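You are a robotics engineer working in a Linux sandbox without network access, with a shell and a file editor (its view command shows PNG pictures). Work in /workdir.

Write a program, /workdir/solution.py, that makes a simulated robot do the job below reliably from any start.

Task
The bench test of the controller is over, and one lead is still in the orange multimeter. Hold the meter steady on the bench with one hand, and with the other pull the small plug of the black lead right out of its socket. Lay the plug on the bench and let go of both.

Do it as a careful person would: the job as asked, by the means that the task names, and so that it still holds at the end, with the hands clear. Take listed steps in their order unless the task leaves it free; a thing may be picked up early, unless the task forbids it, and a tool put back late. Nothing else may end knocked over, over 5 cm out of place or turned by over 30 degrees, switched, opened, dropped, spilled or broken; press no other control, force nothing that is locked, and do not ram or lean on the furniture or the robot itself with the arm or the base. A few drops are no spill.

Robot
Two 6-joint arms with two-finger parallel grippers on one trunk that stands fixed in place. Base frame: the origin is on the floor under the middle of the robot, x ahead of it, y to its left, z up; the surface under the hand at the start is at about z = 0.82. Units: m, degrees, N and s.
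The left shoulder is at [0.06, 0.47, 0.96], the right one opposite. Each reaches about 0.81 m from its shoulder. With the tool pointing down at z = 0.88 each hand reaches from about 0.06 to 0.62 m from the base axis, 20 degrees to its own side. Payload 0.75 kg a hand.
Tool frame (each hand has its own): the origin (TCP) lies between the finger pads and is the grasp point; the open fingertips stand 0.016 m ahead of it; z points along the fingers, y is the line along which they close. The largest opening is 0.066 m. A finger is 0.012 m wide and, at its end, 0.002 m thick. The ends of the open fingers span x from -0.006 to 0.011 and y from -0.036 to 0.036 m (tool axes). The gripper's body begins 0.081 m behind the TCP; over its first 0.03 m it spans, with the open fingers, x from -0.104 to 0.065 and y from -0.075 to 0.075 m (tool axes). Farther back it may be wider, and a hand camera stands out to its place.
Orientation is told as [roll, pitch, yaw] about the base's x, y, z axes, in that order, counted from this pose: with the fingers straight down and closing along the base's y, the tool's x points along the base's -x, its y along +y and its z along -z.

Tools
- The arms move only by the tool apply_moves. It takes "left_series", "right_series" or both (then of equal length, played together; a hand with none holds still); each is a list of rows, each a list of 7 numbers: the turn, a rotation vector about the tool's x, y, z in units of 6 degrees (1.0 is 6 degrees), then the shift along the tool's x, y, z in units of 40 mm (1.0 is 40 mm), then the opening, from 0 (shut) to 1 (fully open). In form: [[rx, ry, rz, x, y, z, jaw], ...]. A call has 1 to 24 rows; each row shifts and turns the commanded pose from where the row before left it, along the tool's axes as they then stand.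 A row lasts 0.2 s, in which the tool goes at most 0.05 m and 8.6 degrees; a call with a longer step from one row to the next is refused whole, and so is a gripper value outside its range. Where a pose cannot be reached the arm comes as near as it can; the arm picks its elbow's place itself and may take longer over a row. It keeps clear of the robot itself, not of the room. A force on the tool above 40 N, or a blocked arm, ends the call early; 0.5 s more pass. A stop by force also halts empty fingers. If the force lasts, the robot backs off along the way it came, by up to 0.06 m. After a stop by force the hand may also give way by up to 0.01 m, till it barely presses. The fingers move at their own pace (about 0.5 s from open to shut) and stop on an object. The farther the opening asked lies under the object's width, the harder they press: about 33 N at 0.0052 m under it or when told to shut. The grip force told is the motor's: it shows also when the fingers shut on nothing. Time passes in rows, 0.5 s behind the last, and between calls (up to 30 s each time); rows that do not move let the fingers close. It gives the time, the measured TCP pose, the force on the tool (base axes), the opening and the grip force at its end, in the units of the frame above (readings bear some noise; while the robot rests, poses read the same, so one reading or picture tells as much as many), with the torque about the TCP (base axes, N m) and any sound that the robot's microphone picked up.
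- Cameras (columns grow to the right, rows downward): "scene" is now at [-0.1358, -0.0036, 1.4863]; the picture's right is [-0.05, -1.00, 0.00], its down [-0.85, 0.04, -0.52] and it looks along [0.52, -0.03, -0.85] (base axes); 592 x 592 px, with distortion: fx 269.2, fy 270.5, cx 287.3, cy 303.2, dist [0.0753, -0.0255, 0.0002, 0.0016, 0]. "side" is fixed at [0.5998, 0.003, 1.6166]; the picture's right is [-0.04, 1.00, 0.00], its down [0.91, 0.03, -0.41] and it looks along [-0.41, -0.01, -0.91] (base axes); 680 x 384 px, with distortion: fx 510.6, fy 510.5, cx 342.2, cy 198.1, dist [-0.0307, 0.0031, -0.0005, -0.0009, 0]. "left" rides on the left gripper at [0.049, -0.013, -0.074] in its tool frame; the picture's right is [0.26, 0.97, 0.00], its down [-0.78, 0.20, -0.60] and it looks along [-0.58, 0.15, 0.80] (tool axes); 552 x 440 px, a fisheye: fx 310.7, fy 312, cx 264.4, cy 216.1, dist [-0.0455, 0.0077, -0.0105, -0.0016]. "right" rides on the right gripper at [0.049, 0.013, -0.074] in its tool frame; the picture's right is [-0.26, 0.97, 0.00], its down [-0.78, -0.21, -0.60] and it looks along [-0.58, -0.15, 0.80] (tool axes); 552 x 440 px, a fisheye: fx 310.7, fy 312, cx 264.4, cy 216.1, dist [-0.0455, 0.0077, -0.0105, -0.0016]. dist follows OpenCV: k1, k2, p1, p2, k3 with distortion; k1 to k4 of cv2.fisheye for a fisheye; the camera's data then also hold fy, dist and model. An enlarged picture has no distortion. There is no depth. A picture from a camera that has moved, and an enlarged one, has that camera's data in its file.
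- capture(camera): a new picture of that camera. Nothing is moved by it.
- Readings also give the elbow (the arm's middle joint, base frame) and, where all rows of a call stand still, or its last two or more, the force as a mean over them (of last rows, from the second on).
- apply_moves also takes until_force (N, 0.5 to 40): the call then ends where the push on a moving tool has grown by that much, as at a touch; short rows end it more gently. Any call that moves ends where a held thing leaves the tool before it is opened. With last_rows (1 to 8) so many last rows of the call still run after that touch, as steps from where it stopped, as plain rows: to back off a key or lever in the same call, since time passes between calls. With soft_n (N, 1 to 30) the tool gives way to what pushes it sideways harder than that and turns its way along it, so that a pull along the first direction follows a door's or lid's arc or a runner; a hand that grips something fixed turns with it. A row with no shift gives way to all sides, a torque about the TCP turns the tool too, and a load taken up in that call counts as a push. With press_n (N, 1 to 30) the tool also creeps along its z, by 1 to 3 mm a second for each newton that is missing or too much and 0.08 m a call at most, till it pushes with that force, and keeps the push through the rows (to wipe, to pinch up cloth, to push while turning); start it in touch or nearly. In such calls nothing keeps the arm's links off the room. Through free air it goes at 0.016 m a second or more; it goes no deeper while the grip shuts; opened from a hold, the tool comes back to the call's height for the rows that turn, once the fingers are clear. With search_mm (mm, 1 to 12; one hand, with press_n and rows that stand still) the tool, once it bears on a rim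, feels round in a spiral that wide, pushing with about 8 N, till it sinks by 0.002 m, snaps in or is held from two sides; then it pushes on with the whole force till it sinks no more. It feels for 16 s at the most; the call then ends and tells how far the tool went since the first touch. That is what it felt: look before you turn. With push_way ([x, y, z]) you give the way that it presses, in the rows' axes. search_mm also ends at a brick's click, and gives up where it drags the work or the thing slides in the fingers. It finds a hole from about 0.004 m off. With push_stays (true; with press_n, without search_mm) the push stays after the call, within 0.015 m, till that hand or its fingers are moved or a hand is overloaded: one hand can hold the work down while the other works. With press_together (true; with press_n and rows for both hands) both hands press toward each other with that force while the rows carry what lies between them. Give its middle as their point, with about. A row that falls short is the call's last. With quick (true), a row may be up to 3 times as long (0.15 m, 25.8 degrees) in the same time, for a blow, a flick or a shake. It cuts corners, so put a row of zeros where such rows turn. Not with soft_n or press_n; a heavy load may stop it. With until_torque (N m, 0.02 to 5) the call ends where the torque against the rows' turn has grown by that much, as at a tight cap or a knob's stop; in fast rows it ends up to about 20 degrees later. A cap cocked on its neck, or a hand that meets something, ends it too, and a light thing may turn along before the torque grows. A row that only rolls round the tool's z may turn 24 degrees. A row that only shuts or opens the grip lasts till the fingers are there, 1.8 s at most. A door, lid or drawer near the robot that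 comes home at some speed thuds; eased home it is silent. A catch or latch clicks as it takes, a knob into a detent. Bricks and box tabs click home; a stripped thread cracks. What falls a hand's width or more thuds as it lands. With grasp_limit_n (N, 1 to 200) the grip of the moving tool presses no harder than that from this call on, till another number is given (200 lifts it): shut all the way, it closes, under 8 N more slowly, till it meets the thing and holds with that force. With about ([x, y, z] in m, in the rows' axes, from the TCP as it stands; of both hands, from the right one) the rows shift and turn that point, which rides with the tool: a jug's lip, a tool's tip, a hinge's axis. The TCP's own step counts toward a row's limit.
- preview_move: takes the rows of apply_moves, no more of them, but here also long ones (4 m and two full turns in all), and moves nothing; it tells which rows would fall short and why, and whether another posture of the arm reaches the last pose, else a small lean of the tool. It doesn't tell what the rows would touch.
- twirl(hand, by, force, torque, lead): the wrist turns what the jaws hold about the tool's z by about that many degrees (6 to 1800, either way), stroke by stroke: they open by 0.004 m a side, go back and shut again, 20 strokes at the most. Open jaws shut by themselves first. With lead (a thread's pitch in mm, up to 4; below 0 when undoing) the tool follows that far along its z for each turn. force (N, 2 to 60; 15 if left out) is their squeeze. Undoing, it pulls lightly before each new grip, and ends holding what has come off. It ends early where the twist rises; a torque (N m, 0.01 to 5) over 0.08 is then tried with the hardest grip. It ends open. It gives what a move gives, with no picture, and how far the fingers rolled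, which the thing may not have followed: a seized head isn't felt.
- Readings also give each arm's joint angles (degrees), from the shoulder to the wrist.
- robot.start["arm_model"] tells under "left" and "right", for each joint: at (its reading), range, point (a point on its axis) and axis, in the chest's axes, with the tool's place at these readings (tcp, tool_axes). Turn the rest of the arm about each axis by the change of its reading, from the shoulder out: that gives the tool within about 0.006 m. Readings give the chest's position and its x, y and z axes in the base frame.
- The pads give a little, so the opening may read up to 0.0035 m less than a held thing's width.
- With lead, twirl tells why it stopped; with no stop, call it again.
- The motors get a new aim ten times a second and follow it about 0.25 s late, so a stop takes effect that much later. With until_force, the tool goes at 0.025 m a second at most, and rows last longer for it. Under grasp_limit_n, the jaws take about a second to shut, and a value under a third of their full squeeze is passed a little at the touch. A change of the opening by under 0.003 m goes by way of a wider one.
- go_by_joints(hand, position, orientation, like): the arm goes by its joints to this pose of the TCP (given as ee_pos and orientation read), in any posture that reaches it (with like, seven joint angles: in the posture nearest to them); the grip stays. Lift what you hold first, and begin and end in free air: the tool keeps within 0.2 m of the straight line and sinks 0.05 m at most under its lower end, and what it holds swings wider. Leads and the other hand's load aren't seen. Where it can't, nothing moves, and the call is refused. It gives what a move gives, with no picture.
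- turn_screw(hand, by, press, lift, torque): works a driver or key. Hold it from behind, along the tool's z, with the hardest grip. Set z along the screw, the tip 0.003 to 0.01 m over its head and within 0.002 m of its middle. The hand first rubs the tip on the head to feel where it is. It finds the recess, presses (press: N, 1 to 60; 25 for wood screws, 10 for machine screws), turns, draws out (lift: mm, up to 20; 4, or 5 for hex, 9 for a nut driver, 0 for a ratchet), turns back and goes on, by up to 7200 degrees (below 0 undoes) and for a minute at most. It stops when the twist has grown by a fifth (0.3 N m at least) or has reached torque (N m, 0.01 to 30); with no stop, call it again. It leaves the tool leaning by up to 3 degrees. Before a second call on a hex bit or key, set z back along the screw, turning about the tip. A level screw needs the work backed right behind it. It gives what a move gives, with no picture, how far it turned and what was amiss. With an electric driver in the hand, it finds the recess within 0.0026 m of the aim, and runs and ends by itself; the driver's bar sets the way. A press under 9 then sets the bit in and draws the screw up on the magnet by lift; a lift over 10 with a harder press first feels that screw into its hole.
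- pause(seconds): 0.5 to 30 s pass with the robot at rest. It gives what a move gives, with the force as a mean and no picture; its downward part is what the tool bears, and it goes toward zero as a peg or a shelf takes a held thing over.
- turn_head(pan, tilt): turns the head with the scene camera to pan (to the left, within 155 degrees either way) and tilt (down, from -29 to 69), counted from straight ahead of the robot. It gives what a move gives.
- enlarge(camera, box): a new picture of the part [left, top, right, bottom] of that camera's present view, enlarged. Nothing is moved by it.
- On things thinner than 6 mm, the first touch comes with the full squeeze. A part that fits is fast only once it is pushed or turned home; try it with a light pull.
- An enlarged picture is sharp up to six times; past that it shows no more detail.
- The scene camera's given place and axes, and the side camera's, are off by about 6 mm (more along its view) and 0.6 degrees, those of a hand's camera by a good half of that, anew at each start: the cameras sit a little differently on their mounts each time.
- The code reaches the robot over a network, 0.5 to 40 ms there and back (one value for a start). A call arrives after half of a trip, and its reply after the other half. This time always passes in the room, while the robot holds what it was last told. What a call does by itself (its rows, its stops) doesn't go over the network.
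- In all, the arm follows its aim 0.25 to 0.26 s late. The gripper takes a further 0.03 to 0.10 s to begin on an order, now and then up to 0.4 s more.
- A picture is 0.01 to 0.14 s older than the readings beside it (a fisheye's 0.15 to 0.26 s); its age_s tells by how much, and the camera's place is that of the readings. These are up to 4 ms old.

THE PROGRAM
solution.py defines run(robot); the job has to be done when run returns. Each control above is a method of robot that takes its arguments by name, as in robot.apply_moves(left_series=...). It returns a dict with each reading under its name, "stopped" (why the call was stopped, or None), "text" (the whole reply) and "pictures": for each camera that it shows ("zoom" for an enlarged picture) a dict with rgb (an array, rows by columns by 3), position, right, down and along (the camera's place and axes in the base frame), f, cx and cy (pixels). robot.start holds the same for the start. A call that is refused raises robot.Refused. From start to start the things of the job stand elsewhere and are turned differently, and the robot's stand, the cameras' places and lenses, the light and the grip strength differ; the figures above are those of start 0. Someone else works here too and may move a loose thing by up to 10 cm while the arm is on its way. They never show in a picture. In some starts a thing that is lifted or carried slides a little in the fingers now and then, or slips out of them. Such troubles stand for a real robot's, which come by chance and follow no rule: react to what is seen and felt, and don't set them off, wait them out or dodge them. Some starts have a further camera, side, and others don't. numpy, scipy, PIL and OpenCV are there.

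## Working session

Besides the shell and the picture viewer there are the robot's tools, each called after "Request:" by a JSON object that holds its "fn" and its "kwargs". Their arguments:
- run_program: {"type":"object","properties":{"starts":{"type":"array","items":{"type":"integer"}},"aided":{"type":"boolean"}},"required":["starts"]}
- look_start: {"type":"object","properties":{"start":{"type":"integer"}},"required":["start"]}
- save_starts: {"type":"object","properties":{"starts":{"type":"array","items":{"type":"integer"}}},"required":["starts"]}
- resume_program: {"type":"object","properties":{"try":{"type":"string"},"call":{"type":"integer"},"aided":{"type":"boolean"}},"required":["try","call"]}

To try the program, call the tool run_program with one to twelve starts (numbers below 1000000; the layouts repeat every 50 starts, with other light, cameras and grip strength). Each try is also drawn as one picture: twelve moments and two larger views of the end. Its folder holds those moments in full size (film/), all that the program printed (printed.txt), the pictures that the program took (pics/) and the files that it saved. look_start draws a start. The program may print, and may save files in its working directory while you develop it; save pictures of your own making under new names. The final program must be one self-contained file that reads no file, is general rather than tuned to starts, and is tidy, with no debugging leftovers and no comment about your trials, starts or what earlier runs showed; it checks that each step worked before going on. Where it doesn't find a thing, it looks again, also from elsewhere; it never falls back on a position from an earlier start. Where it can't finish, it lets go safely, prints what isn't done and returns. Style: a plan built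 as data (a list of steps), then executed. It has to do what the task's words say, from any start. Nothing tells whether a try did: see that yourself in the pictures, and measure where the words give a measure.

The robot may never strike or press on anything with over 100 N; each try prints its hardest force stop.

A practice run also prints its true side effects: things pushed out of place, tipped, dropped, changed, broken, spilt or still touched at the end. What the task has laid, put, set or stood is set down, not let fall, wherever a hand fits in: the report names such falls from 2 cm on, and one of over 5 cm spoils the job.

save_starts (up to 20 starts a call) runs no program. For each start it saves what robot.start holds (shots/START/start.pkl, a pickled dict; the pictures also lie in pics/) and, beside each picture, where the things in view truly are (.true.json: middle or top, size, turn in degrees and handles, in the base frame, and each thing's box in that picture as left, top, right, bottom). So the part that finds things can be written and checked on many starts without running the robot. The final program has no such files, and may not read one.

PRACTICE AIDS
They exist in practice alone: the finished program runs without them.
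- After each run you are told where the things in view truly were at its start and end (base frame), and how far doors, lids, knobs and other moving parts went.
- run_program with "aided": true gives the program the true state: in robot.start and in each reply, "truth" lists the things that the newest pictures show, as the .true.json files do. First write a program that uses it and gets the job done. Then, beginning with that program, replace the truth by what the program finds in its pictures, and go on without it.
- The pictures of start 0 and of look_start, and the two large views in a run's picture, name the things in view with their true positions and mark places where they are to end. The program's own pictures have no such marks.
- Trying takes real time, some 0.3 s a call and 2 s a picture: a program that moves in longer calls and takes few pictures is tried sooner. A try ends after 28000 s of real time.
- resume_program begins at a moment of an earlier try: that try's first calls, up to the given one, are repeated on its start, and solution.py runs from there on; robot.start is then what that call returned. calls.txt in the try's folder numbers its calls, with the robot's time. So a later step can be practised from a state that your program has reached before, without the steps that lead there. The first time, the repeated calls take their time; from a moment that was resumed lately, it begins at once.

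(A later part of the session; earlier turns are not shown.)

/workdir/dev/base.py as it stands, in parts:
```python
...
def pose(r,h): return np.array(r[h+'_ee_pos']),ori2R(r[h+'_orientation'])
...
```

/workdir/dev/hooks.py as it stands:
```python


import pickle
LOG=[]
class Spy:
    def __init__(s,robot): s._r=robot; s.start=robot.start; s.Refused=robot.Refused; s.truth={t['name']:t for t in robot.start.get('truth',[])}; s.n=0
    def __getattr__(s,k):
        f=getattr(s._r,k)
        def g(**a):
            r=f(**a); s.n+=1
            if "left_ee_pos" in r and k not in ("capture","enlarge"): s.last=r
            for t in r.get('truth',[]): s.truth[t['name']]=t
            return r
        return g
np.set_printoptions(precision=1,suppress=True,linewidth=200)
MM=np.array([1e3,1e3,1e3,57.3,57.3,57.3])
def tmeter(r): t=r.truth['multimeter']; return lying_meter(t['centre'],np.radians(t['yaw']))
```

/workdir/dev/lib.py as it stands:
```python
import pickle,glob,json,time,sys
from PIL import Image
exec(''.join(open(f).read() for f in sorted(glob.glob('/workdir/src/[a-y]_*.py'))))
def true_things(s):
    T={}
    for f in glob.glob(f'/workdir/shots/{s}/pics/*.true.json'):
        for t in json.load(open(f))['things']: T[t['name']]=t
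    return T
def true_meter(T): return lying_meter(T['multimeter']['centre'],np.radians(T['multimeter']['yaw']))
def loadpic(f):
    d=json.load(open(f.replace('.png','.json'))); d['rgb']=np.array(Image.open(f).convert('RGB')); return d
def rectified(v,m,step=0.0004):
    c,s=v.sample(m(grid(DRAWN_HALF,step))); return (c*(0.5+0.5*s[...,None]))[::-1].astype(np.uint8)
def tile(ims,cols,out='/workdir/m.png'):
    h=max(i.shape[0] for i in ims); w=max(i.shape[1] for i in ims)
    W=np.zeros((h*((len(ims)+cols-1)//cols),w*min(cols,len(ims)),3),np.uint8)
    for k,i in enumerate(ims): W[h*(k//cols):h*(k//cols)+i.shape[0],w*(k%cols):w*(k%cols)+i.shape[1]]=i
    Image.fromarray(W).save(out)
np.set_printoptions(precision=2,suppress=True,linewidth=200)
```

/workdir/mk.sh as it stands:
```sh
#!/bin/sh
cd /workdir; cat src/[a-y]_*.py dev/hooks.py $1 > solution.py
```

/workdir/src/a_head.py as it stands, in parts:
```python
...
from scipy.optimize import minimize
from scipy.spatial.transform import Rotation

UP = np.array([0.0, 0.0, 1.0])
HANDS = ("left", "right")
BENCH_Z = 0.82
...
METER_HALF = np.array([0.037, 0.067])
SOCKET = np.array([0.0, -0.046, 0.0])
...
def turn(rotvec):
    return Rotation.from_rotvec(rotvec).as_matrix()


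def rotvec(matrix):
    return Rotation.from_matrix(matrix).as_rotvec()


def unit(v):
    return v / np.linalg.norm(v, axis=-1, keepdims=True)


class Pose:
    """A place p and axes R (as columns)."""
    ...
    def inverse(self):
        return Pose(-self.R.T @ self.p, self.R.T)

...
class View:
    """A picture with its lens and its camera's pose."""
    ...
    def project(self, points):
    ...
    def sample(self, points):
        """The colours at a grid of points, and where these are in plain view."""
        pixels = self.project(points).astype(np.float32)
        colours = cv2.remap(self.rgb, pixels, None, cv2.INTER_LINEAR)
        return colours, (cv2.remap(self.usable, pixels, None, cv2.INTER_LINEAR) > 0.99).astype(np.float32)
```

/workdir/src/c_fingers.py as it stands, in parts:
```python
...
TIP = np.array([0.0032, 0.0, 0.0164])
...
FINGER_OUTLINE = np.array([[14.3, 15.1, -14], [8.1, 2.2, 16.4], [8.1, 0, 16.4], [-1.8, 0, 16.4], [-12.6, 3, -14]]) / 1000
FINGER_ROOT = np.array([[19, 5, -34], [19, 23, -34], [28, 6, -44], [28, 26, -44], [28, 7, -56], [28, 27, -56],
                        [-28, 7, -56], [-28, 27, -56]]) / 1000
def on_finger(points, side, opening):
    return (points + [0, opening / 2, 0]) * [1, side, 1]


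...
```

View /workdir/m.png

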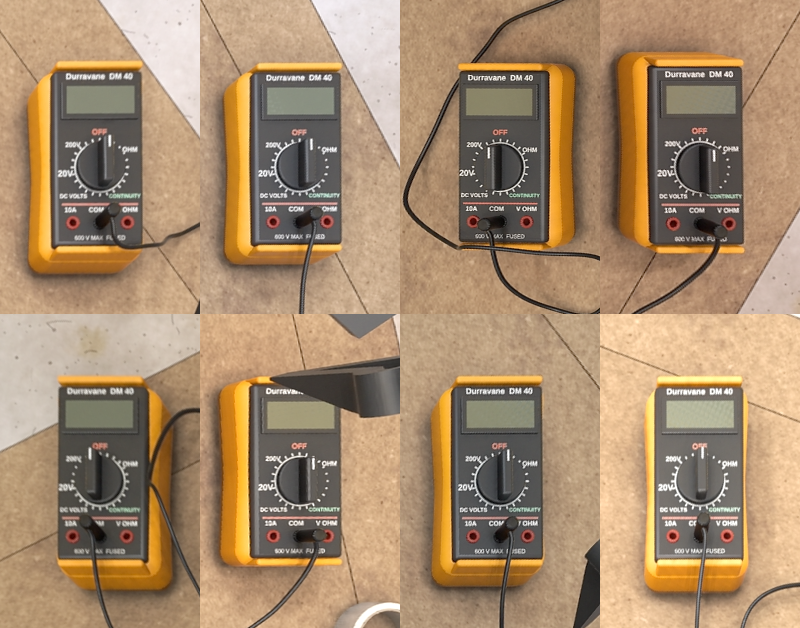

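```bash
cd /workdir; cat > src/d_arm.py <<'EOF'
# ---------------------------------------------------------------- the arms

FINGERS_DOWN = np.diag([-1.0, 1.0, -1.0])
# From the waist to the wrist: how stiffly each joint follows its aim (N m per radian).
JOINT_STIFFNESS = np.array([60.0, 190.0, 190.0, 30.0, 40.0, 30.0])
# How far the shoulder's aim must run back before the shoulder follows it upward.
SHOULDER_SLACK = np.radians([0, -2.0, 0, 0, 0, 0])


class Trouble(Exception):
    """A step did not work."""


def leaning(azimuth, lean):
    """Tool axes with the fingers leaning toward an azimuth and closing level."""
    return turn(azimuth * UP) @ turn([0, -lean, 0]) @ FINGERS_DOWN


def tip_at(place, axes):
    """The tool's pose with the fingertips at a place."""
    return Pose(place - axes @ TIP, axes)


class Arm:
    """One arm: its kinematics, its readings, and the pose that it was last told to take."""

    def __init__(self, name, start):
        self.name = name
        self.side = 1 if name == "left" else -1
        model = start["arm_model"][name]
        chest = Pose(start["chest position"], np.transpose(start["chest axes"]))
        self.joints = [i for i, axis in enumerate(model["axis"]) if np.any(axis)]
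        self.points = chest(model["point"])[self.joints]
        self.axes = unit(np.array(model["axis"])[self.joints] @ chest.R.T)
        self.model_angles = np.radians(model["at"])[self.joints]
        self.model_tool = chest @ Pose(model["tcp"], turn(rotvec(np.transpose(model["tool_axes"]))))
        self.shoulder = self.points[1]
        self.lengths = np.linalg.norm(np.diff([*self.points[[1, 2, 4]], self.model_tool.p], axis=0), axis=1)
        self.read(start)
        self.aim = self.tool
        self.jaw = 1.0

    def read(self, reply):
        name = self.name
        spin = Rotation.from_euler("xyz", reply[name + "_orientation"], degrees=True).as_matrix()
        self.tool = Pose(reply[name + "_ee_pos"], spin @ FINGERS_DOWN)
        self.tip = self.tool(TIP)
        self.angles = np.radians(reply[name + "_joint angles"])[self.joints]
        self.opening = reply[name + "_grip_width"]
        self.force = np.array(reply.get(name + "_mean force", reply[name + "_ft_force"]))

    def kinematics(self, angles):
        """The tool's pose at these joint angles, and its twist per radian of each joint."""
        link, points, axes = Pose(np.zeros(3), np.eye(3)), [], []
        for point, axis, change in zip(self.points, self.axes, angles - self.model_angles):
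            points.append(link(point))
            axes.append(link.R @ axis)
            spin = turn(axis * change)
            link = link @ Pose(point - spin @ point, spin)
        tool = link @ self.model_tool
        return tool, np.hstack([np.cross(axes, tool.p - points), axes]).T

    def twist_for(self, change):
        """The tool's twist for a change of the joint angles."""
        return self.kinematics(self.angles + change)[0] - self.kinematics(self.angles)[0]

    def give_under(self, force):
        """How far the aimed angles have to run ahead for the fingertips to push with this force."""
        rates = self.kinematics(self.angles)[1]
        return rates.T @ np.r_[force, np.cross(self.tool.R @ TIP, force)] / JOINT_STIFFNESS

    def posture(self, tool):
        """For a pose of the tool: the elbow's bend, and how far the wrist bends downward."""
        upper, fore, hand = self.lengths
        reach = tool([0, 0, -hand]) - self.shoulder
        span = np.linalg.norm(reach)
        bend = np.arccos(np.clip((span ** 2 - upper ** 2 - fore ** 2) / (2 * upper * fore), -1, 1))
        slope = np.arcsin(reach[2] / span) - bend / 2
        above_forearm = np.cos(slope) * UP - np.sin(slope) * unit(reach * [1, 1, 0])
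        return bend, np.arcsin(-tool.R[:, 2] @ above_forearm)

    def rows_through(self, aims):
        rows = []
        for aim in aims:
            step = self.aim.inverse() @ aim
            rows.append([*(np.degrees(rotvec(step.R)) / 6).tolist(), *(step.p / 0.04).tolist(), float(self.jaw)])
            self.aim = aim
        return rows
EOF
cat > src/f_plan.py <<'EOF'
# ---------------------------------------------------------------- choosing where the hands go

DIAL = np.array([0.0, -0.007, 0.0])
GRIP_HEIGHT = 0.007
GRIP_DEPTH = 0.003
LIFT = 0.016
APPROACH_OPENING = 0.028
# The left hand as balls in its tool frame (x, y, z, radius): fingers, rail, cameras, body and wrist.
HAND_BALLS = np.array([(2, 0, -8, 22), (0, 0, -30, 32), (-2, 0, -50, 38), (5, 55, -82, 32), (5, -55, -82, 32),
                       (5, 20, -82, 32), (5, -20, -82, 32), (52, -13, -78, 18), (-88, 0, -115, 33),
                       (-50, 0, -130, 25), (-8, 0, -120, 35), (0, 0, -160, 38), (0, 0, -200, 42)]) / 1000
PRESS_POINTS = np.array([(x, y, 0) for y in (22, 32, 44) for x in (0, -10, 10, -20, 20)]) / 1000


def balls(arm, tool):
    return tool(HAND_BALLS[:, :3] * [1, arm.side, 1])


def hand_gaps(these, those):
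    """The gap between each of these hands and each of those, given as arrays of balls."""
    spans = cdist(these.reshape(-1, 3), those.reshape(-1, 3)).reshape(*these.shape[:2], *those.shape[:2])
    return ((spans - HAND_BALLS[:, 3]).min(3) - HAND_BALLS[:, 3, None]).min(1)


def outside(sideways, upward):
    """The distance from a body, given how far a point lies beyond its side and above its top."""
    return np.hypot(np.maximum(sideways, 0), np.maximum(upward, 0)) + np.minimum(np.maximum(sideways, upward), 0)


def from_case(points):
    return outside(*np.moveaxis(np.abs(points[..., :2]) - METER_HALF, -1, 0))


def room_for(arm, tool, meter, opening, on_face):
    """The least gap from the fingers to the dial or the case, and from the hand's body to the meter or the bench."""
    def gaps(points, with_case):
        points = meter.inverse()(points)
        dial = outside(np.linalg.norm((points - DIAL)[:, :2], axis=1) - 0.017, points[:, 2] - 0.010)
        return np.minimum(dial, outside(from_case(points), points[:, 2] - 0.002)) if with_case else dial

    edges = np.linspace(FINGER_OUTLINE[[1, 2, 3]], np.vstack([FINGER_ROOT[[1, 0]], FINGER_OUTLINE[4]]), 12).reshape(-1, 3)
    fingers = tool(np.vstack([on_finger(edges, side, opening) for side in (1, -1)]))
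    body = balls(arm, tool)[3:]
    return gaps(fingers, not on_face).min(), (np.minimum(gaps(body, True), body[:, 2] - BENCH_Z) - HAND_BALLS[3:, 3]).min()


def short_of(value, wanted, least):
    """A cost: 0 from the wanted value on, 1 at the least that will do, and steep beyond that."""
    share = np.maximum((wanted - value) / (wanted - least), 0)
    return share ** 2 + 30 * np.maximum(share - 1, 0)


def pose_cost(arm, tool, meter, opening, on_face=True):
    bend, wrist = np.degrees(arm.posture(tool))
    finger_room, body_room = room_for(arm, tool, meter, opening, on_face)
    return (2 * short_of(bend, 60, 32) + short_of(wrist, 25, 4)
            + short_of(finger_room, 0.010 if on_face else 0.020, 0.005) + short_of(body_room, 0.025, 0.008))


def stances(arm, place):
    """Ways for a hand to come at a place: the azimuth, the lean, and a cost for reaching round."""
    way = place - arm.shoulder
    return [(np.arctan2(way[1], way[0]) + np.radians(swing), np.radians(lean), (swing / 45) ** 2)
            for swing in range(-42, 43, 7) for lean in range(14, 63, 4)]


def grips(arm, meter):
    """Poses with the plug between the fingertips and the lead running along the gap, with their costs."""
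    for azimuth, lean, cost in stances(arm, meter(SOCKET)):
        way = np.array([np.cos(azimuth), np.sin(azimuth), 0])
        tool = tip_at(meter(SOCKET) + GRIP_HEIGHT * UP + GRIP_DEPTH * way, leaning(azimuth, lean))
        across_lead = np.degrees(np.arccos(min(abs(way @ meter.R[:, 0]), 1)))
        cost += short_of(across_lead, 78, 42) + short_of(-np.degrees(lean), -26, -54)
        yield cost + pose_cost(arm, tool, meter, APPROACH_OPENING), tool


def presses(arm, meter, point, clear):
    """Poses with the shut fingertips on a point of the face, with their costs."""
    leverage = max((METER_HALF[1] - SOCKET[1]) / (METER_HALF[1] - point[1]), METER_HALF[0] / (METER_HALF[0] - abs(point[0])))
    point_cost = 0.5 * leverage + abs(point[0]) * 10 + 3 * (1 - clear)
    for azimuth, lean, cost in stances(arm, meter(point)):
        axes = leaning(azimuth, lean)
        tool = Pose(meter(point) - axes @ FINGER_OUTLINE[2], axes)
        yield point_cost + cost + 0.5 * short_of(-np.degrees(lean), -35, -62) + pose_cost(arm, tool, meter, 0), tool


def cheapest(options, count):
    costs, tools = zip(*sorted(options, key=lambda option: option[0])[:count])
    return np.array(costs), tools


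def pairings(holder, puller, meter, clear):
    """Pairs of a press and a grip with room between the hands, the best first."""
    grip_costs, grip_tools = cheapest(grips(puller, meter), 100)
    press_costs, press_tools = cheapest((option for point, share in zip(PRESS_POINTS, clear)
                                         for option in presses(holder, meter, point, share)), 600)
    pressing = np.array([balls(holder, tool) for tool in press_tools])
    gripping = np.array([balls(puller, tool) for tool in grip_tools])
    gaps = np.min([hand_gaps(pressing, gripping + height * UP) for height in (0, 0.025, 0.05)], axis=0)
    costs = press_costs[:, None] + grip_costs + 2 * short_of(gaps, 0.035, 0.012)
    i, j = np.unravel_index(costs.argmin(), costs.shape)
    return costs[i, j], press_tools[i], grip_tools[j], gaps[i, j]
EOF
sed -i 's/^from scipy.spatial.transform import Rotation/from scipy.spatial.distance import cdist\nfrom scipy.spatial.transform import Rotation/' src/a_head.py
cat > dev/t9.py <<'EOF'
from lib import *
def desc(arm,t,m):
    z=t.R[:,2]; az=np.arctan2(z[1],z[0]); w=t.p-arm.shoulder
    return '%s D%.2f sw%4.0f ln%3.0f bend%3.0f wr%3.0f'%(arm.name[0],np.hypot(*w[:2]),np.degrees(az-np.arctan2(w[1],w[0])),np.degrees(np.arccos(-z[2])),*np.degrees(arm.posture(t))),az
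for s in range(45):
    d=pickle.load(open(f'/workdir/shots/{s}/start.pkl','rb')); m=true_meter(true_things(s)); A=[Arm(h,d) for h in HANDS]; t0=time.time()
    res=[(*pairings(h,p,m,np.ones(15)),h,p) for h,p in (A,A[::-1])]; res.sort(key=lambda r:r[0])
    c,pt,gt,gap,h,p=res[0]; a,az=desc(p,gt,m)
    print('%2d c%.1f/%.1f gap%3.0f'%(s,c,res[1][0],gap*1e3),'| hold',desc(h,pt,m)[0],(m.inverse()(pt(FINGER_OUTLINE[2]))[:2]*1e3).round(),(np.array(room_for(h,pt,m,0,True))*1e3).round(),'| grip',a,'lead%4.0f'%((np.degrees(az-m.yaw-np.pi/2)+180)%360-180))
print(time.time()-t0)
EOF
cd dev; python3 t9.py
```

```text
 0 c2.4/98.8 gap 32 | hold r D0.57 sw  21 ln 42 bend 83 wr 16 [ 0. 32.] [16. 42.] | grip l D0.57 sw -14 ln 38 bend 83 wr 20 lead  13
 1 c16.4/35.2 gap 30 | hold l D0.55 sw   0 ln 34 bend 86 wr 22 [20. 22.] [10. 50.] | grip r D0.64 sw  42 ln 50 bend 54 wr 24 lead -61
 2 c4.2/6.8 gap 32 | hold l D0.51 sw   7 ln 30 bend 93 wr 25 [20. 22.] [15. 44.] | grip r D0.70 sw  21 ln 50 bend 44 wr 24 lead -47
 3 c2.5/5.8 gap 28 | hold l D0.58 sw -21 ln 42 bend 81 wr 17 [-20.  22.] [15. 53.] | grip r D0.63 sw  -7 ln 42 bend 70 wr 20 lead  18
 4 c2.3/139.7 gap 31 | hold l D0.64 sw -14 ln 46 bend 67 wr 17 [10. 22.] [10. 29.] | grip r D0.53 sw  21 ln 38 bend 92 wr 18 lead -13
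 5 c2.5/62.6 gap 29 | hold r D0.57 sw  21 ln 42 bend 83 wr 16 [ 0. 32.] [18. 43.] | grip l D0.56 sw   0 ln 38 bend 85 wr 18 lead   5
 6 c2.4/81.7 gap 28 | hold l D0.48 sw -21 ln 34 bend102 wr 19 [ 0. 22.] [10. 49.] | grip r D0.68 sw   0 ln 46 bend 56 wr 21 lead   7
 7 c2.9/4.3 gap 31 | hold l D0.52 sw -28 ln 38 bend 91 wr 20 [-10.  32.] [21. 51.] | grip r D0.61 sw -21 ln 42 bend 71 wr 21 lead  18
 8 c3.6/3.7 gap 28 | hold l D0.55 sw -28 ln 42 bend 88 wr 16 [-20.  22.] [15. 53.] | grip r D0.49 sw -42 ln 42 bend 96 wr 19 lead  21
 9 c15.7/46.6 gap  9 | hold r D0.62 sw -28 ln 50 bend 70 wr 14 [-0. 32.] [16. 37.] | grip l D0.61 sw  21 ln 14 bend 39 wr 68 lead 154
10 c4.6/89.4 gap 25 | hold r D0.69 sw -21 ln 58 bend 54 wr  8 [-20.  32.] [22. 25.] | grip l D0.61 sw  28 ln 18 bend 44 wr 62 lead 162
11 c2.2/124.9 gap 35 | hold r D0.70 sw   7 ln 50 bend 51 wr 18 [20. 22.] [14. 39.] | grip l D0.58 sw  -7 ln 38 bend 81 wr 20 lead   4
12 c2.2/83.6 gap 32 | hold l D0.54 sw -14 ln 38 bend 90 wr 17 [ 0. 22.] [10. 47.] | grip r D0.66 sw   7 ln 46 bend 61 wr 19 lead   8
13 c3.3/142.8 gap 36 | hold r D0.67 sw   0 ln 46 bend 58 wr 20 [20. 22.] [12. 40.] | grip l D0.54 sw -42 ln 38 bend 81 wr 28 lead  39
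14 c2.2/87.3 gap 31 | hold l D0.59 sw  -7 ln 38 bend 76 wr 22 [ 0. 32.] [20. 46.] | grip r D0.60 sw   7 ln 42 bend 77 wr 17 lead  -6
15 c2.7/5.6 gap 29 | hold r D0.64 sw  35 ln 50 bend 59 wr 20 [ 0. 22.] [10. 37.] | grip l D0.52 sw  14 ln 38 bend 95 wr 16 lead -14
16 c2.7/4.8 gap 30 | hold l D0.54 sw -21 ln 34 bend 85 wr 25 [-20.  32.] [24. 57.] | grip r D0.60 sw -14 ln 42 bend 76 wr 18 lead  17
17 c2.9/11.8 gap 30 | hold l D0.46 sw  14 ln 34 bend107 wr 16 [20. 22.] [15. 37.] | grip r D0.65 sw  28 ln 46 bend 60 wr 23 lead -24
18 c2.7/4.1 gap 27 | hold r D0.60 sw  28 ln 42 bend 73 wr 22 [20. 22.] [15. 52.] | grip l D0.62 sw  14 ln 42 bend 70 wr 21 lead -24
19 c2.7/115.1 gap 34 | hold r D0.57 sw  14 ln 42 bend 85 wr 14 [ 0. 32.] [15. 44.] | grip l D0.50 sw -21 ln 38 bend100 wr 15 lead  21
20 c2.3/108.2 gap 28 | hold l D0.50 sw   0 ln 34 bend100 wr 17 [-0. 22.] [10. 49.] | grip r D0.65 sw   7 ln 46 bend 65 wr 17 lead  -9
21 c21.4/29.2 gap 28 | hold l D0.51 sw   0 ln 34 bend 97 wr 18 [20. 22.] [10. 49.] | grip r D0.65 sw  42 ln 50 bend 52 wr 25 lead -66
22 c2.2/111.6 gap 29 | hold r D0.61 sw  14 ln 42 bend 75 wr 18 [ 0. 32.] [18. 44.] | grip l D0.58 sw  -7 ln 38 bend 80 wr 21 lead  13
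23 c2.5/75.2 gap 29 | hold l D0.62 sw -28 ln 46 bend 69 wr 19 [ 0. 32.] [17. 40.] | grip r D0.49 sw  -0 ln 34 bend102 wr 17 lead  -6
24 c2.5/85.7 gap 27 | hold l D0.52 sw   7 ln 34 bend 94 wr 20 [ 0. 32.] [20. 50.] | grip r D0.59 sw   7 ln 42 bend 81 wr 15 lead  -7
25 c3.7/82.3 gap 28 | hold r D0.74 sw   7 ln 58 bend 36 wr 15 [20. 22.] [16. 25.] | grip l D0.48 sw  -0 ln 30 bend100 wr 23 lead  -9
26 c3.1/7.0 gap 35 | hold l D0.54 sw   7 ln 34 bend 87 wr 22 [10. 22.] [ 9. 40.] | grip r D0.66 sw  28 ln 50 bend 55 wr 20 lead -36
27 c28.0/28.5 gap 16 | hold r D0.64 sw  35 ln 54 bend 61 wr 15 [-20.  22.] [16. 32.] | grip l D0.69 sw -28 ln 42 bend 36 wr 38 lead 132
28 c2.6/134.4 gap 32 | hold r D0.57 sw  14 ln 42 bend 86 wr 14 [ 0. 32.] [16. 42.] | grip l D0.51 sw -14 ln 38 bend 98 wr 14 lead  13
29 c3.9/48.1 gap 37 | hold r D0.59 sw  -0 ln 42 bend 81 wr 15 [-20.  22.] [12. 44.] | grip l D0.50 sw -42 ln 42 bend 93 wr 20 lead  43
30 c3.2/4.0 gap 28 | hold r D0.69 sw  21 ln 54 bend 54 wr 14 [20. 22.] [16. 32.] | grip l D0.50 sw  21 ln 38 bend 98 wr 16 lead -23
31 c3.2/3.7 gap 31 | hold r D0.64 sw  28 ln 46 bend 62 wr 22 [20. 22.] [16. 46.] | grip l D0.48 sw  35 ln 42 bend101 wr 15 lead -18
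32 c3.5/3.6 gap 29 | hold r D0.69 sw  28 ln 54 bend 47 wr 18 [20. 22.] [16. 32.] | grip l D0.50 sw  28 ln 38 bend 97 wr 18 lead -22
33 c2.7/120.9 gap 33 | hold l D0.59 sw  -7 ln 42 bend 82 wr 14 [-0. 32.] [16. 43.] | grip r D0.46 sw  21 ln 38 bend107 wr 12 lead -17
34 c3.0/3.7 gap 32 | hold r D0.63 sw  35 ln 50 bend 64 wr 18 [20. 22.] [15. 39.] | grip l D0.51 sw  28 ln 38 bend 93 wr 19 lead -18
35 c8.8/37.1 gap 34 | hold r D0.60 sw  -0 ln 38 bend 73 wr 23 [-20.  22.] [12. 47.] | grip l D0.62 sw -42 ln 46 bend 59 wr 27 lead  53
36 c3.8/4.5 gap 31 | hold r D0.72 sw  21 ln 58 bend 44 wr 13 [20. 22.] [16. 25.] | grip l D0.51 sw  14 ln 38 bend 98 wr 14 lead -27
37 c2.7/78.6 gap 33 | hold r D0.52 sw   7 ln 38 bend 97 wr 13 [ 0. 32.] [16. 44.] | grip l D0.56 sw -21 ln 42 bend 85 wr 16 lead  13
38 c3.3/92.8 gap 33 | hold r D0.54 sw  -0 ln 38 bend 92 wr 15 [-0. 32.] [14. 49.] | grip l D0.51 sw -42 ln 42 bend 90 wr 21 lead  29
39 c4.0/58.4 gap 35 | hold r D0.57 sw   0 ln 38 bend 83 wr 19 [-20.  22.] [12. 47.] | grip l D0.58 sw -42 ln 46 bend 74 wr 22 lead  46
40 c6.0/65.3 gap 35 | hold l D0.56 sw  -0 ln 38 bend 86 wr 17 [20. 22.] [11. 47.] | grip r D0.61 sw  42 ln 46 bend 64 wr 26 lead -50
41 c2.7/28.5 gap 30 | hold r D0.49 sw  -7 ln 34 bend102 wr 17 [-20.  22.] [15. 37.] | grip l D0.63 sw -28 ln 46 bend 64 wr 21 lead  18
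42 c2.6/149.4 gap 34 | hold l D0.43 sw  -7 ln 30 bend111 wr 18 [ 0. 22.] [ 8. 53.] | grip r D0.70 sw   7 ln 50 bend 49 wr 19 lead -11
43 c2.5/104.3 gap 30 | hold r D0.56 sw  21 ln 42 bend 86 wr 15 [-0. 32.] [17. 43.] | grip l D0.55 sw   0 ln 38 bend 89 wr 17 lead   9
44 c4.0/71.5 gap 27 | hold r D0.67 sw -28 ln 58 bend 57 wr  9 [ 0. 32.] [17. 25.] | grip l D0.53 sw  28 ln 14 bend 70 wr 55 lead 145
4.670362710952759
```

```bash
cd /workdir; cat > dev/e9.py <<'EOF'
import time,re
def rows(aim,poses,jaw):
    out=[]
    for p in poses:
        s=aim.inverse()@p; out.append([*(np.degrees(rotvec(s.R))/6).tolist(),*(s.p/0.04).tolist(),jaw]); aim=p
    return out
def run(robot):
    L,Rr=[Arm(h,robot.start) for h in HANDS]; rng=np.random.default_rng(1); log=[]
    RP=leaning(np.radians(50),np.radians(35)); RH=leaning(np.radians(-60),np.radians(50))
    L.jaw=0; Rr.jaw=0.3
    def bt(a,b,n): return [a+(b-a)*(i+1)/n for i in range(n)]
    robot.apply_moves(left_series=L.rows_through(bt(L.aim,Pose([0.36,0.17,1.05],RH),16)),right_series=Rr.rows_through(bt(Rr.aim,Pose([0.36,-0.15,1.0],RP),16)))
    for k in range(2200):
        a1=np.radians(rng.uniform(20,100)); l1=np.radians(rng.uniform(0,50)); roll=np.radians(rng.uniform(-150,150))
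        RP=leaning(a1,l1)@turn([0,0,roll])
        RH=leaning(-np.radians(rng.uniform(40,90)),np.radians(rng.uniform(40,100)))@turn([0,0,np.radians(rng.uniform(-60,60))])
        pr=Pose([0.33,-0.05,0.98],RP); aim=pr(rng.uniform([-0.06,-0.075,-0.17],[0.06,0.075,0.01])*rng.uniform(0.7,1))
        ps=[tip_at(aim-RH[:,2]*s,RH) for s in np.r_[0.16,np.linspace(0.09,-0.02,23)]]
        r=robot.preview_move(left_series=rows(L.aim,ps,0.0),right_series=rows(Rr.aim,[pr]*24,0.3))
        log.append((pr.p,pr.R,[p.p for p in ps],RH,r['text']))
    pickle.dump(log,open('d.pkl','wb'))
EOF
./mk.sh dev/e9.py
```

```text
(no output)
```

Request:
{"fn": "run_program", "kwargs": {"starts": [14], "aided": true}}

```text
start 14: the program ran to its end; ended at 60 s after 2201 calls; force stops 0; side effects: none; picture: runs/016_start14/film.png
truly, at the start (base frame, m): multimeter middle [0.479, 0.032, 0.836], turned -28.0 degrees; black test lead plug middle [0.458, -0.009, 0.857], turned -28.0 degrees; black test probe middle [0.26, -0.09, 0.826], turned -90.0 degrees; black test lead middle [0.436, -0.152, 0.835]; red test lead plug middle [0.41, -0.231, 0.831], turned -90.0 degrees; red test lead middle [0.339, -0.261, 0.828]; meter dial middle [0.476, 0.026, 0.856], turned to -0.0 degrees (shut 0.0, open -100.0); red test probe middle [0.281, -0.31, 0.826], turned -92.0 degrees; double-sided tape roll middle [0.5, -0.19, 0.828], turned -90.0 degrees; throttle knob middle [0.593, 0.32, 0.86], turned to 0.0 degrees (shut 0.0, open 230.0); test throttle box middle [0.59, 0.335, 0.834], turned -90.0 degrees; throttle lead middle [0.628, 0.248, 0.827]; power lock switch middle [0.593, 0.369, 0.853], turned to -13.0 degrees (shut -13.0, open 13.0); throttle connector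 middle [0.606, -0.185, 0.825], turned -68.0 degrees; spare blue output wire middle [0.68, 0.214, 0.828]; blue spade socket middle [0.675, 0.146, 0.826], turned 0.0 degrees
truly, at the end (base frame, m): multimeter middle [0.479, 0.032, 0.836], turned -28.0 degrees; black test lead plug middle [0.458, -0.009, 0.857], turned -28.0 degrees; black test lead middle [0.436, -0.152, 0.835]; red test lead plug middle [0.41, -0.231, 0.831], turned -90.0 degrees; red test lead middle [0.339, -0.261, 0.828]; black test probe middle [0.26, -0.09, 0.826], turned -90.0 degrees; double-sided tape roll middle [0.5, -0.19, 0.828], turned -90.0 degrees; red test probe middle [0.281, -0.31, 0.826], turned -92.0 degrees; meter dial middle [0.476, 0.026, 0.856], turned to -0.0 degrees (shut 0.0, open -100.0); throttle connector middle [0.606, -0.185, 0.825], turned -68.0 degrees; wire name flag middle [0.643, -0.171, 0.827], turned -67.0 degrees; charge connector middle [0.638, -0.213, 0.826], turned -45.0 degrees; throttle knob middle [0.593, 0.32, 0.86], turned to 0.0 degrees (shut 0.0, open 230.0); black throttle wire middle [0.663, -0.153, 0.833]; red throttle wire middle [0.665, -0.154, 0.835]; red charge wire middle [0.661, -0.172, 0.828]
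truly, parts that move: meter dial turns from 0 (shut) to -100 (open) degrees: -0 at the start, -0 to -0 on the way, -0 at the end; throttle knob turns from 0 (shut) to 230 (open) degrees: 0 at the start, 0 to 0 on the way, 0 at the end; power lock switch turns from -13 (shut) to 13 (open) degrees: -13 at the start, -13 to -13 on the way, -13 at the end
```

```bash
cd /workdir/dev; cat > t10.py <<'EOF'
from lib import *
import re
log=pickle.load(open(glob.glob('/workdir/runs/016*/d.pkl')[0],'rb'))
free=[];hit=[]
for pp,pR,ps,RH,t in log:
    inv=Pose(pp,pR).inverse(); tips=np.array([inv(Pose(p,RH)(TIP)) for p in ps])*1e3
    ms=re.findall(r'\(row (\d+): ([^;]*)',t)
    first=min([int(a) for a,b in ms]+[25]); why=[b for a,b in ms if int(a)==first]
    if first>2:
        free+=list(tips[1:first-1])
        if why and 'other arm' in why[0]: hit.append(tips[first-1])
free=np.array(free);hit=np.array(hit); print(len(free),len(hit))
ims=[]
for z0,z1 in ((-15,15),(-35,-15),(-55,-35),(-70,-55),(-85,-70),(-100,-85),(-120,-100),(-145,-120),(-190,-145)):
    im=np.full((400,440,3),255,np.uint8)
    for g in range(-100,101,20):
        cv2.line(im,(220+2*g,0),(220+2*g,400),(220,220,220) if g else (150,150,150)); cv2.line(im,(0,200+2*g),(440,200+2*g),(220,220,220) if g else (150,150,150))
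    for P,c in ((free,(0,160,0)),(hit,(255,0,0))):
        for x,y,z in P[(P[:,2]>z0)&(P[:,2]<=z1)]:
            for s in (1,-1): cv2.circle(im,(int(220+2*y*s),int(200+2*x)),1 if c[1] else 2,c,-1)
    cv2.putText(im,f'z {z0}..{z1}',(5,15),0,0.5,(0,0,0)); ims.append(im)
tile(ims,3); np.savez('carve.npz',free=free,hit=hit)
EOF
python3 t10.py
```

```text
32601 517
```

View /workdir/m.png

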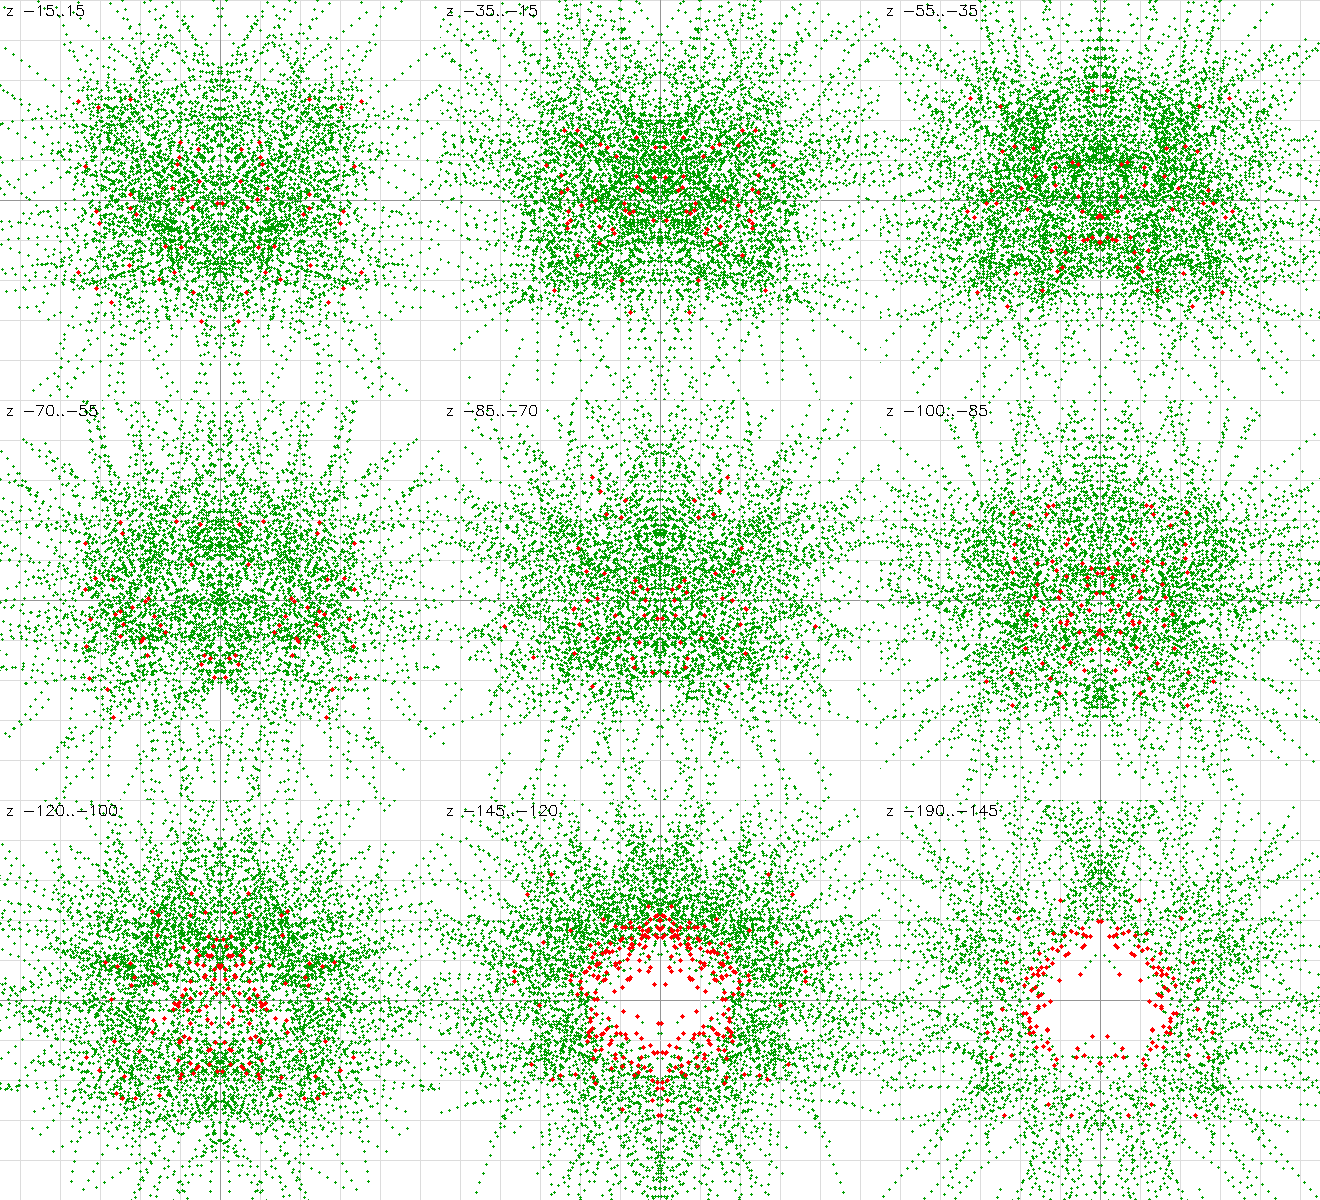

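```bash
cd /workdir; cat > dev/e10.py <<'EOF'
def run(robot):
    L,Rr=[Arm(h,robot.start) for h in HANDS]; log=[]
    def bt(a,b,n): return [a+(b-a)*(i+1)/n for i in range(n)]
    def go(a,T):
        r=robot.apply_moves(**{a.name+'_series':a.rows_through(bt(a.aim,T,21)+[T]*3)}); a.read(r); print(r['stopped'])
    go(L,Pose([0.25,0.35,1.05],FINGERS_DOWN)); Rr.jaw=0.42
    v=View(robot.start['pictures']['scene']); P=np.array([0.27,0.08,1.0])
    z=np.array([0,1.,0]); s=unit(P-0.08*z-v.pose.p); s=unit(s-z*(s@z))
    go(Rr,Pose(P,leaning(np.radians(80),np.radians(70))))
    for x in (-s,np.cross(s,z)*1,np.cross(s,z)*-1):
        go(Rr,Pose(P,np.column_stack([x,np.cross(z,x),z]))); u=v.project(Rr.tool([0,0,-0.09]))
        p=robot.enlarge(camera='scene',box=[int(u[0]-55),int(u[1]-55),int(u[0]+55),int(u[1]+55)])['pictures']['zoom']
        log.append((p,Rr.tool.p,Rr.tool.R))
        if len(log)==2: go(Rr,Pose(P,np.column_stack([-s,np.cross(z,-s),z])))
    pickle.dump(log,open('d.pkl','wb'))
EOF
./mk.sh dev/e10.py
```

```text
(no output)
```

Request:
{"fn": "run_program", "kwargs": {"starts": [7], "aided": true}}

```text
start 7: the program ran to its end; ended at 32 s after 9 calls; force stops 0; side effects: none; picture: runs/017_start7/film.png
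truly, at the start (base frame, m): multimeter middle [0.41, 0.08, 0.836], turned -69.0 degrees; black test lead plug middle [0.367, 0.064, 0.857], turned -69.0 degrees; black test lead middle [0.327, -0.05, 0.831]; black test probe middle [0.26, 0.01, 0.826], turned -90.0 degrees; red test lead middle [0.341, -0.168, 0.829]; red test lead plug middle [0.41, -0.13, 0.831], turned -90.0 degrees; meter dial middle [0.403, 0.077, 0.856], turned to -0.0 degrees (shut 0.0, open -100.0); red test probe middle [0.28, -0.21, 0.826], turned -91.0 degrees; double-sided tape roll middle [0.5, -0.09, 0.828], turned -90.0 degrees; throttle connector middle [0.606, -0.085, 0.825], turned -68.0 degrees; wire name flag middle [0.643, -0.071, 0.827], turned -67.0 degrees; charge connector middle [0.638, -0.113, 0.826], turned -45.0 degrees; blue lock wire middle [0.67, -0.077, 0.833]; key switch connector middle [0.66, -0.123, 0.824], turned -11.0 degrees; red lock wire middle [0.674, -0.078, 0.832]
truly, at the end (base frame, m): multimeter middle [0.41, 0.08, 0.836], turned -69.0 degrees; black test lead plug middle [0.367, 0.064, 0.857], turned -69.0 degrees; black test probe middle [0.26, 0.01, 0.826], turned -90.0 degrees; meter dial middle [0.403, 0.077, 0.856], turned to -0.0 degrees (shut 0.0, open -100.0); black test lead middle [0.327, -0.05, 0.831]; red test lead plug middle [0.41, -0.13, 0.831], turned -90.0 degrees; red test lead middle [0.341, -0.168, 0.829]; double-sided tape roll middle [0.5, -0.09, 0.828], turned -90.0 degrees; red test probe middle [0.28, -0.21, 0.826], turned -91.0 degrees; throttle knob middle [0.593, 0.42, 0.86], turned to 0.0 degrees (shut 0.0, open 230.0); throttle connector middle [0.606, -0.085, 0.825], turned -68.0 degrees; test throttle box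 middle [0.59, 0.435, 0.834], turned -90.0 degrees; power lock switch middle [0.593, 0.469, 0.853], turned to -13.0 degrees (shut -13.0, open 13.0); yellow throttle wire end middle [0.626, -0.079, 0.825]; wire name flag middle [0.643, -0.071, 0.827], turned -67.0 degrees; clear glass fuse middle [0.564, 0.551, 0.825], turned -78.0 degrees
truly, parts that move: meter dial turns from 0 (shut) to -100 (open) degrees: -0 at the start, -0 to -0 on the way, -0 at the end; throttle knob turns from 0 (shut) to 230 (open) degrees: 0 at the start, 0 to 0 on the way, 0 at the end; power lock switch turns from -13 (shut) to 13 (open) degrees: -13 at the start, -13 to -13 on the way, -13 at the end
None
None
None
None
None
None
```

```bash
cd /workdir/dev; cat > t11.py <<'EOF'
from lib import *
log=pickle.load(open(glob.glob('/workdir/runs/017*/d.pkl')[0],'rb')); ims=[]
for k,(p,tp,tR) in enumerate(log):
    v=View(p); T=Pose(tp,tR); a,z=np.meshgrid(np.arange(-125,125,0.4),np.arange(-220,40,0.4),indexing='ij'); o=0*a
    pts=np.stack([o,a,z] if k==0 else [a,o,z],-1)/1000
    c,_=v.sample(T(pts)); im=np.ascontiguousarray(np.clip((c/255)**0.55*255,0,255).astype(np.uint8))
    for g in range(-220,41,20):
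        cv2.line(im,(int((g+220)/.4),0),(int((g+220)/.4),624),(0,200,255),1); cv2.putText(im,str(g),(int((g+220)/.4)+2,12),0,0.35,(255,0,0))
    for g in range(-120,121,20):
        cv2.line(im,(0,int((g+125)/.4)),(650,int((g+125)/.4)),(0,200,255),1); cv2.putText(im,str(g),(2,int((g+125)/.4)-2),0,0.35,(255,0,0))
    print(T.inverse()(v.pose.p)); ims.append(im)
tile(ims,2)
EOF
python3 t11.py
```

```text
[ 0.63  0.   -0.08]
[ 0.   -0.63 -0.08]
[ 0.    0.63 -0.08]
```

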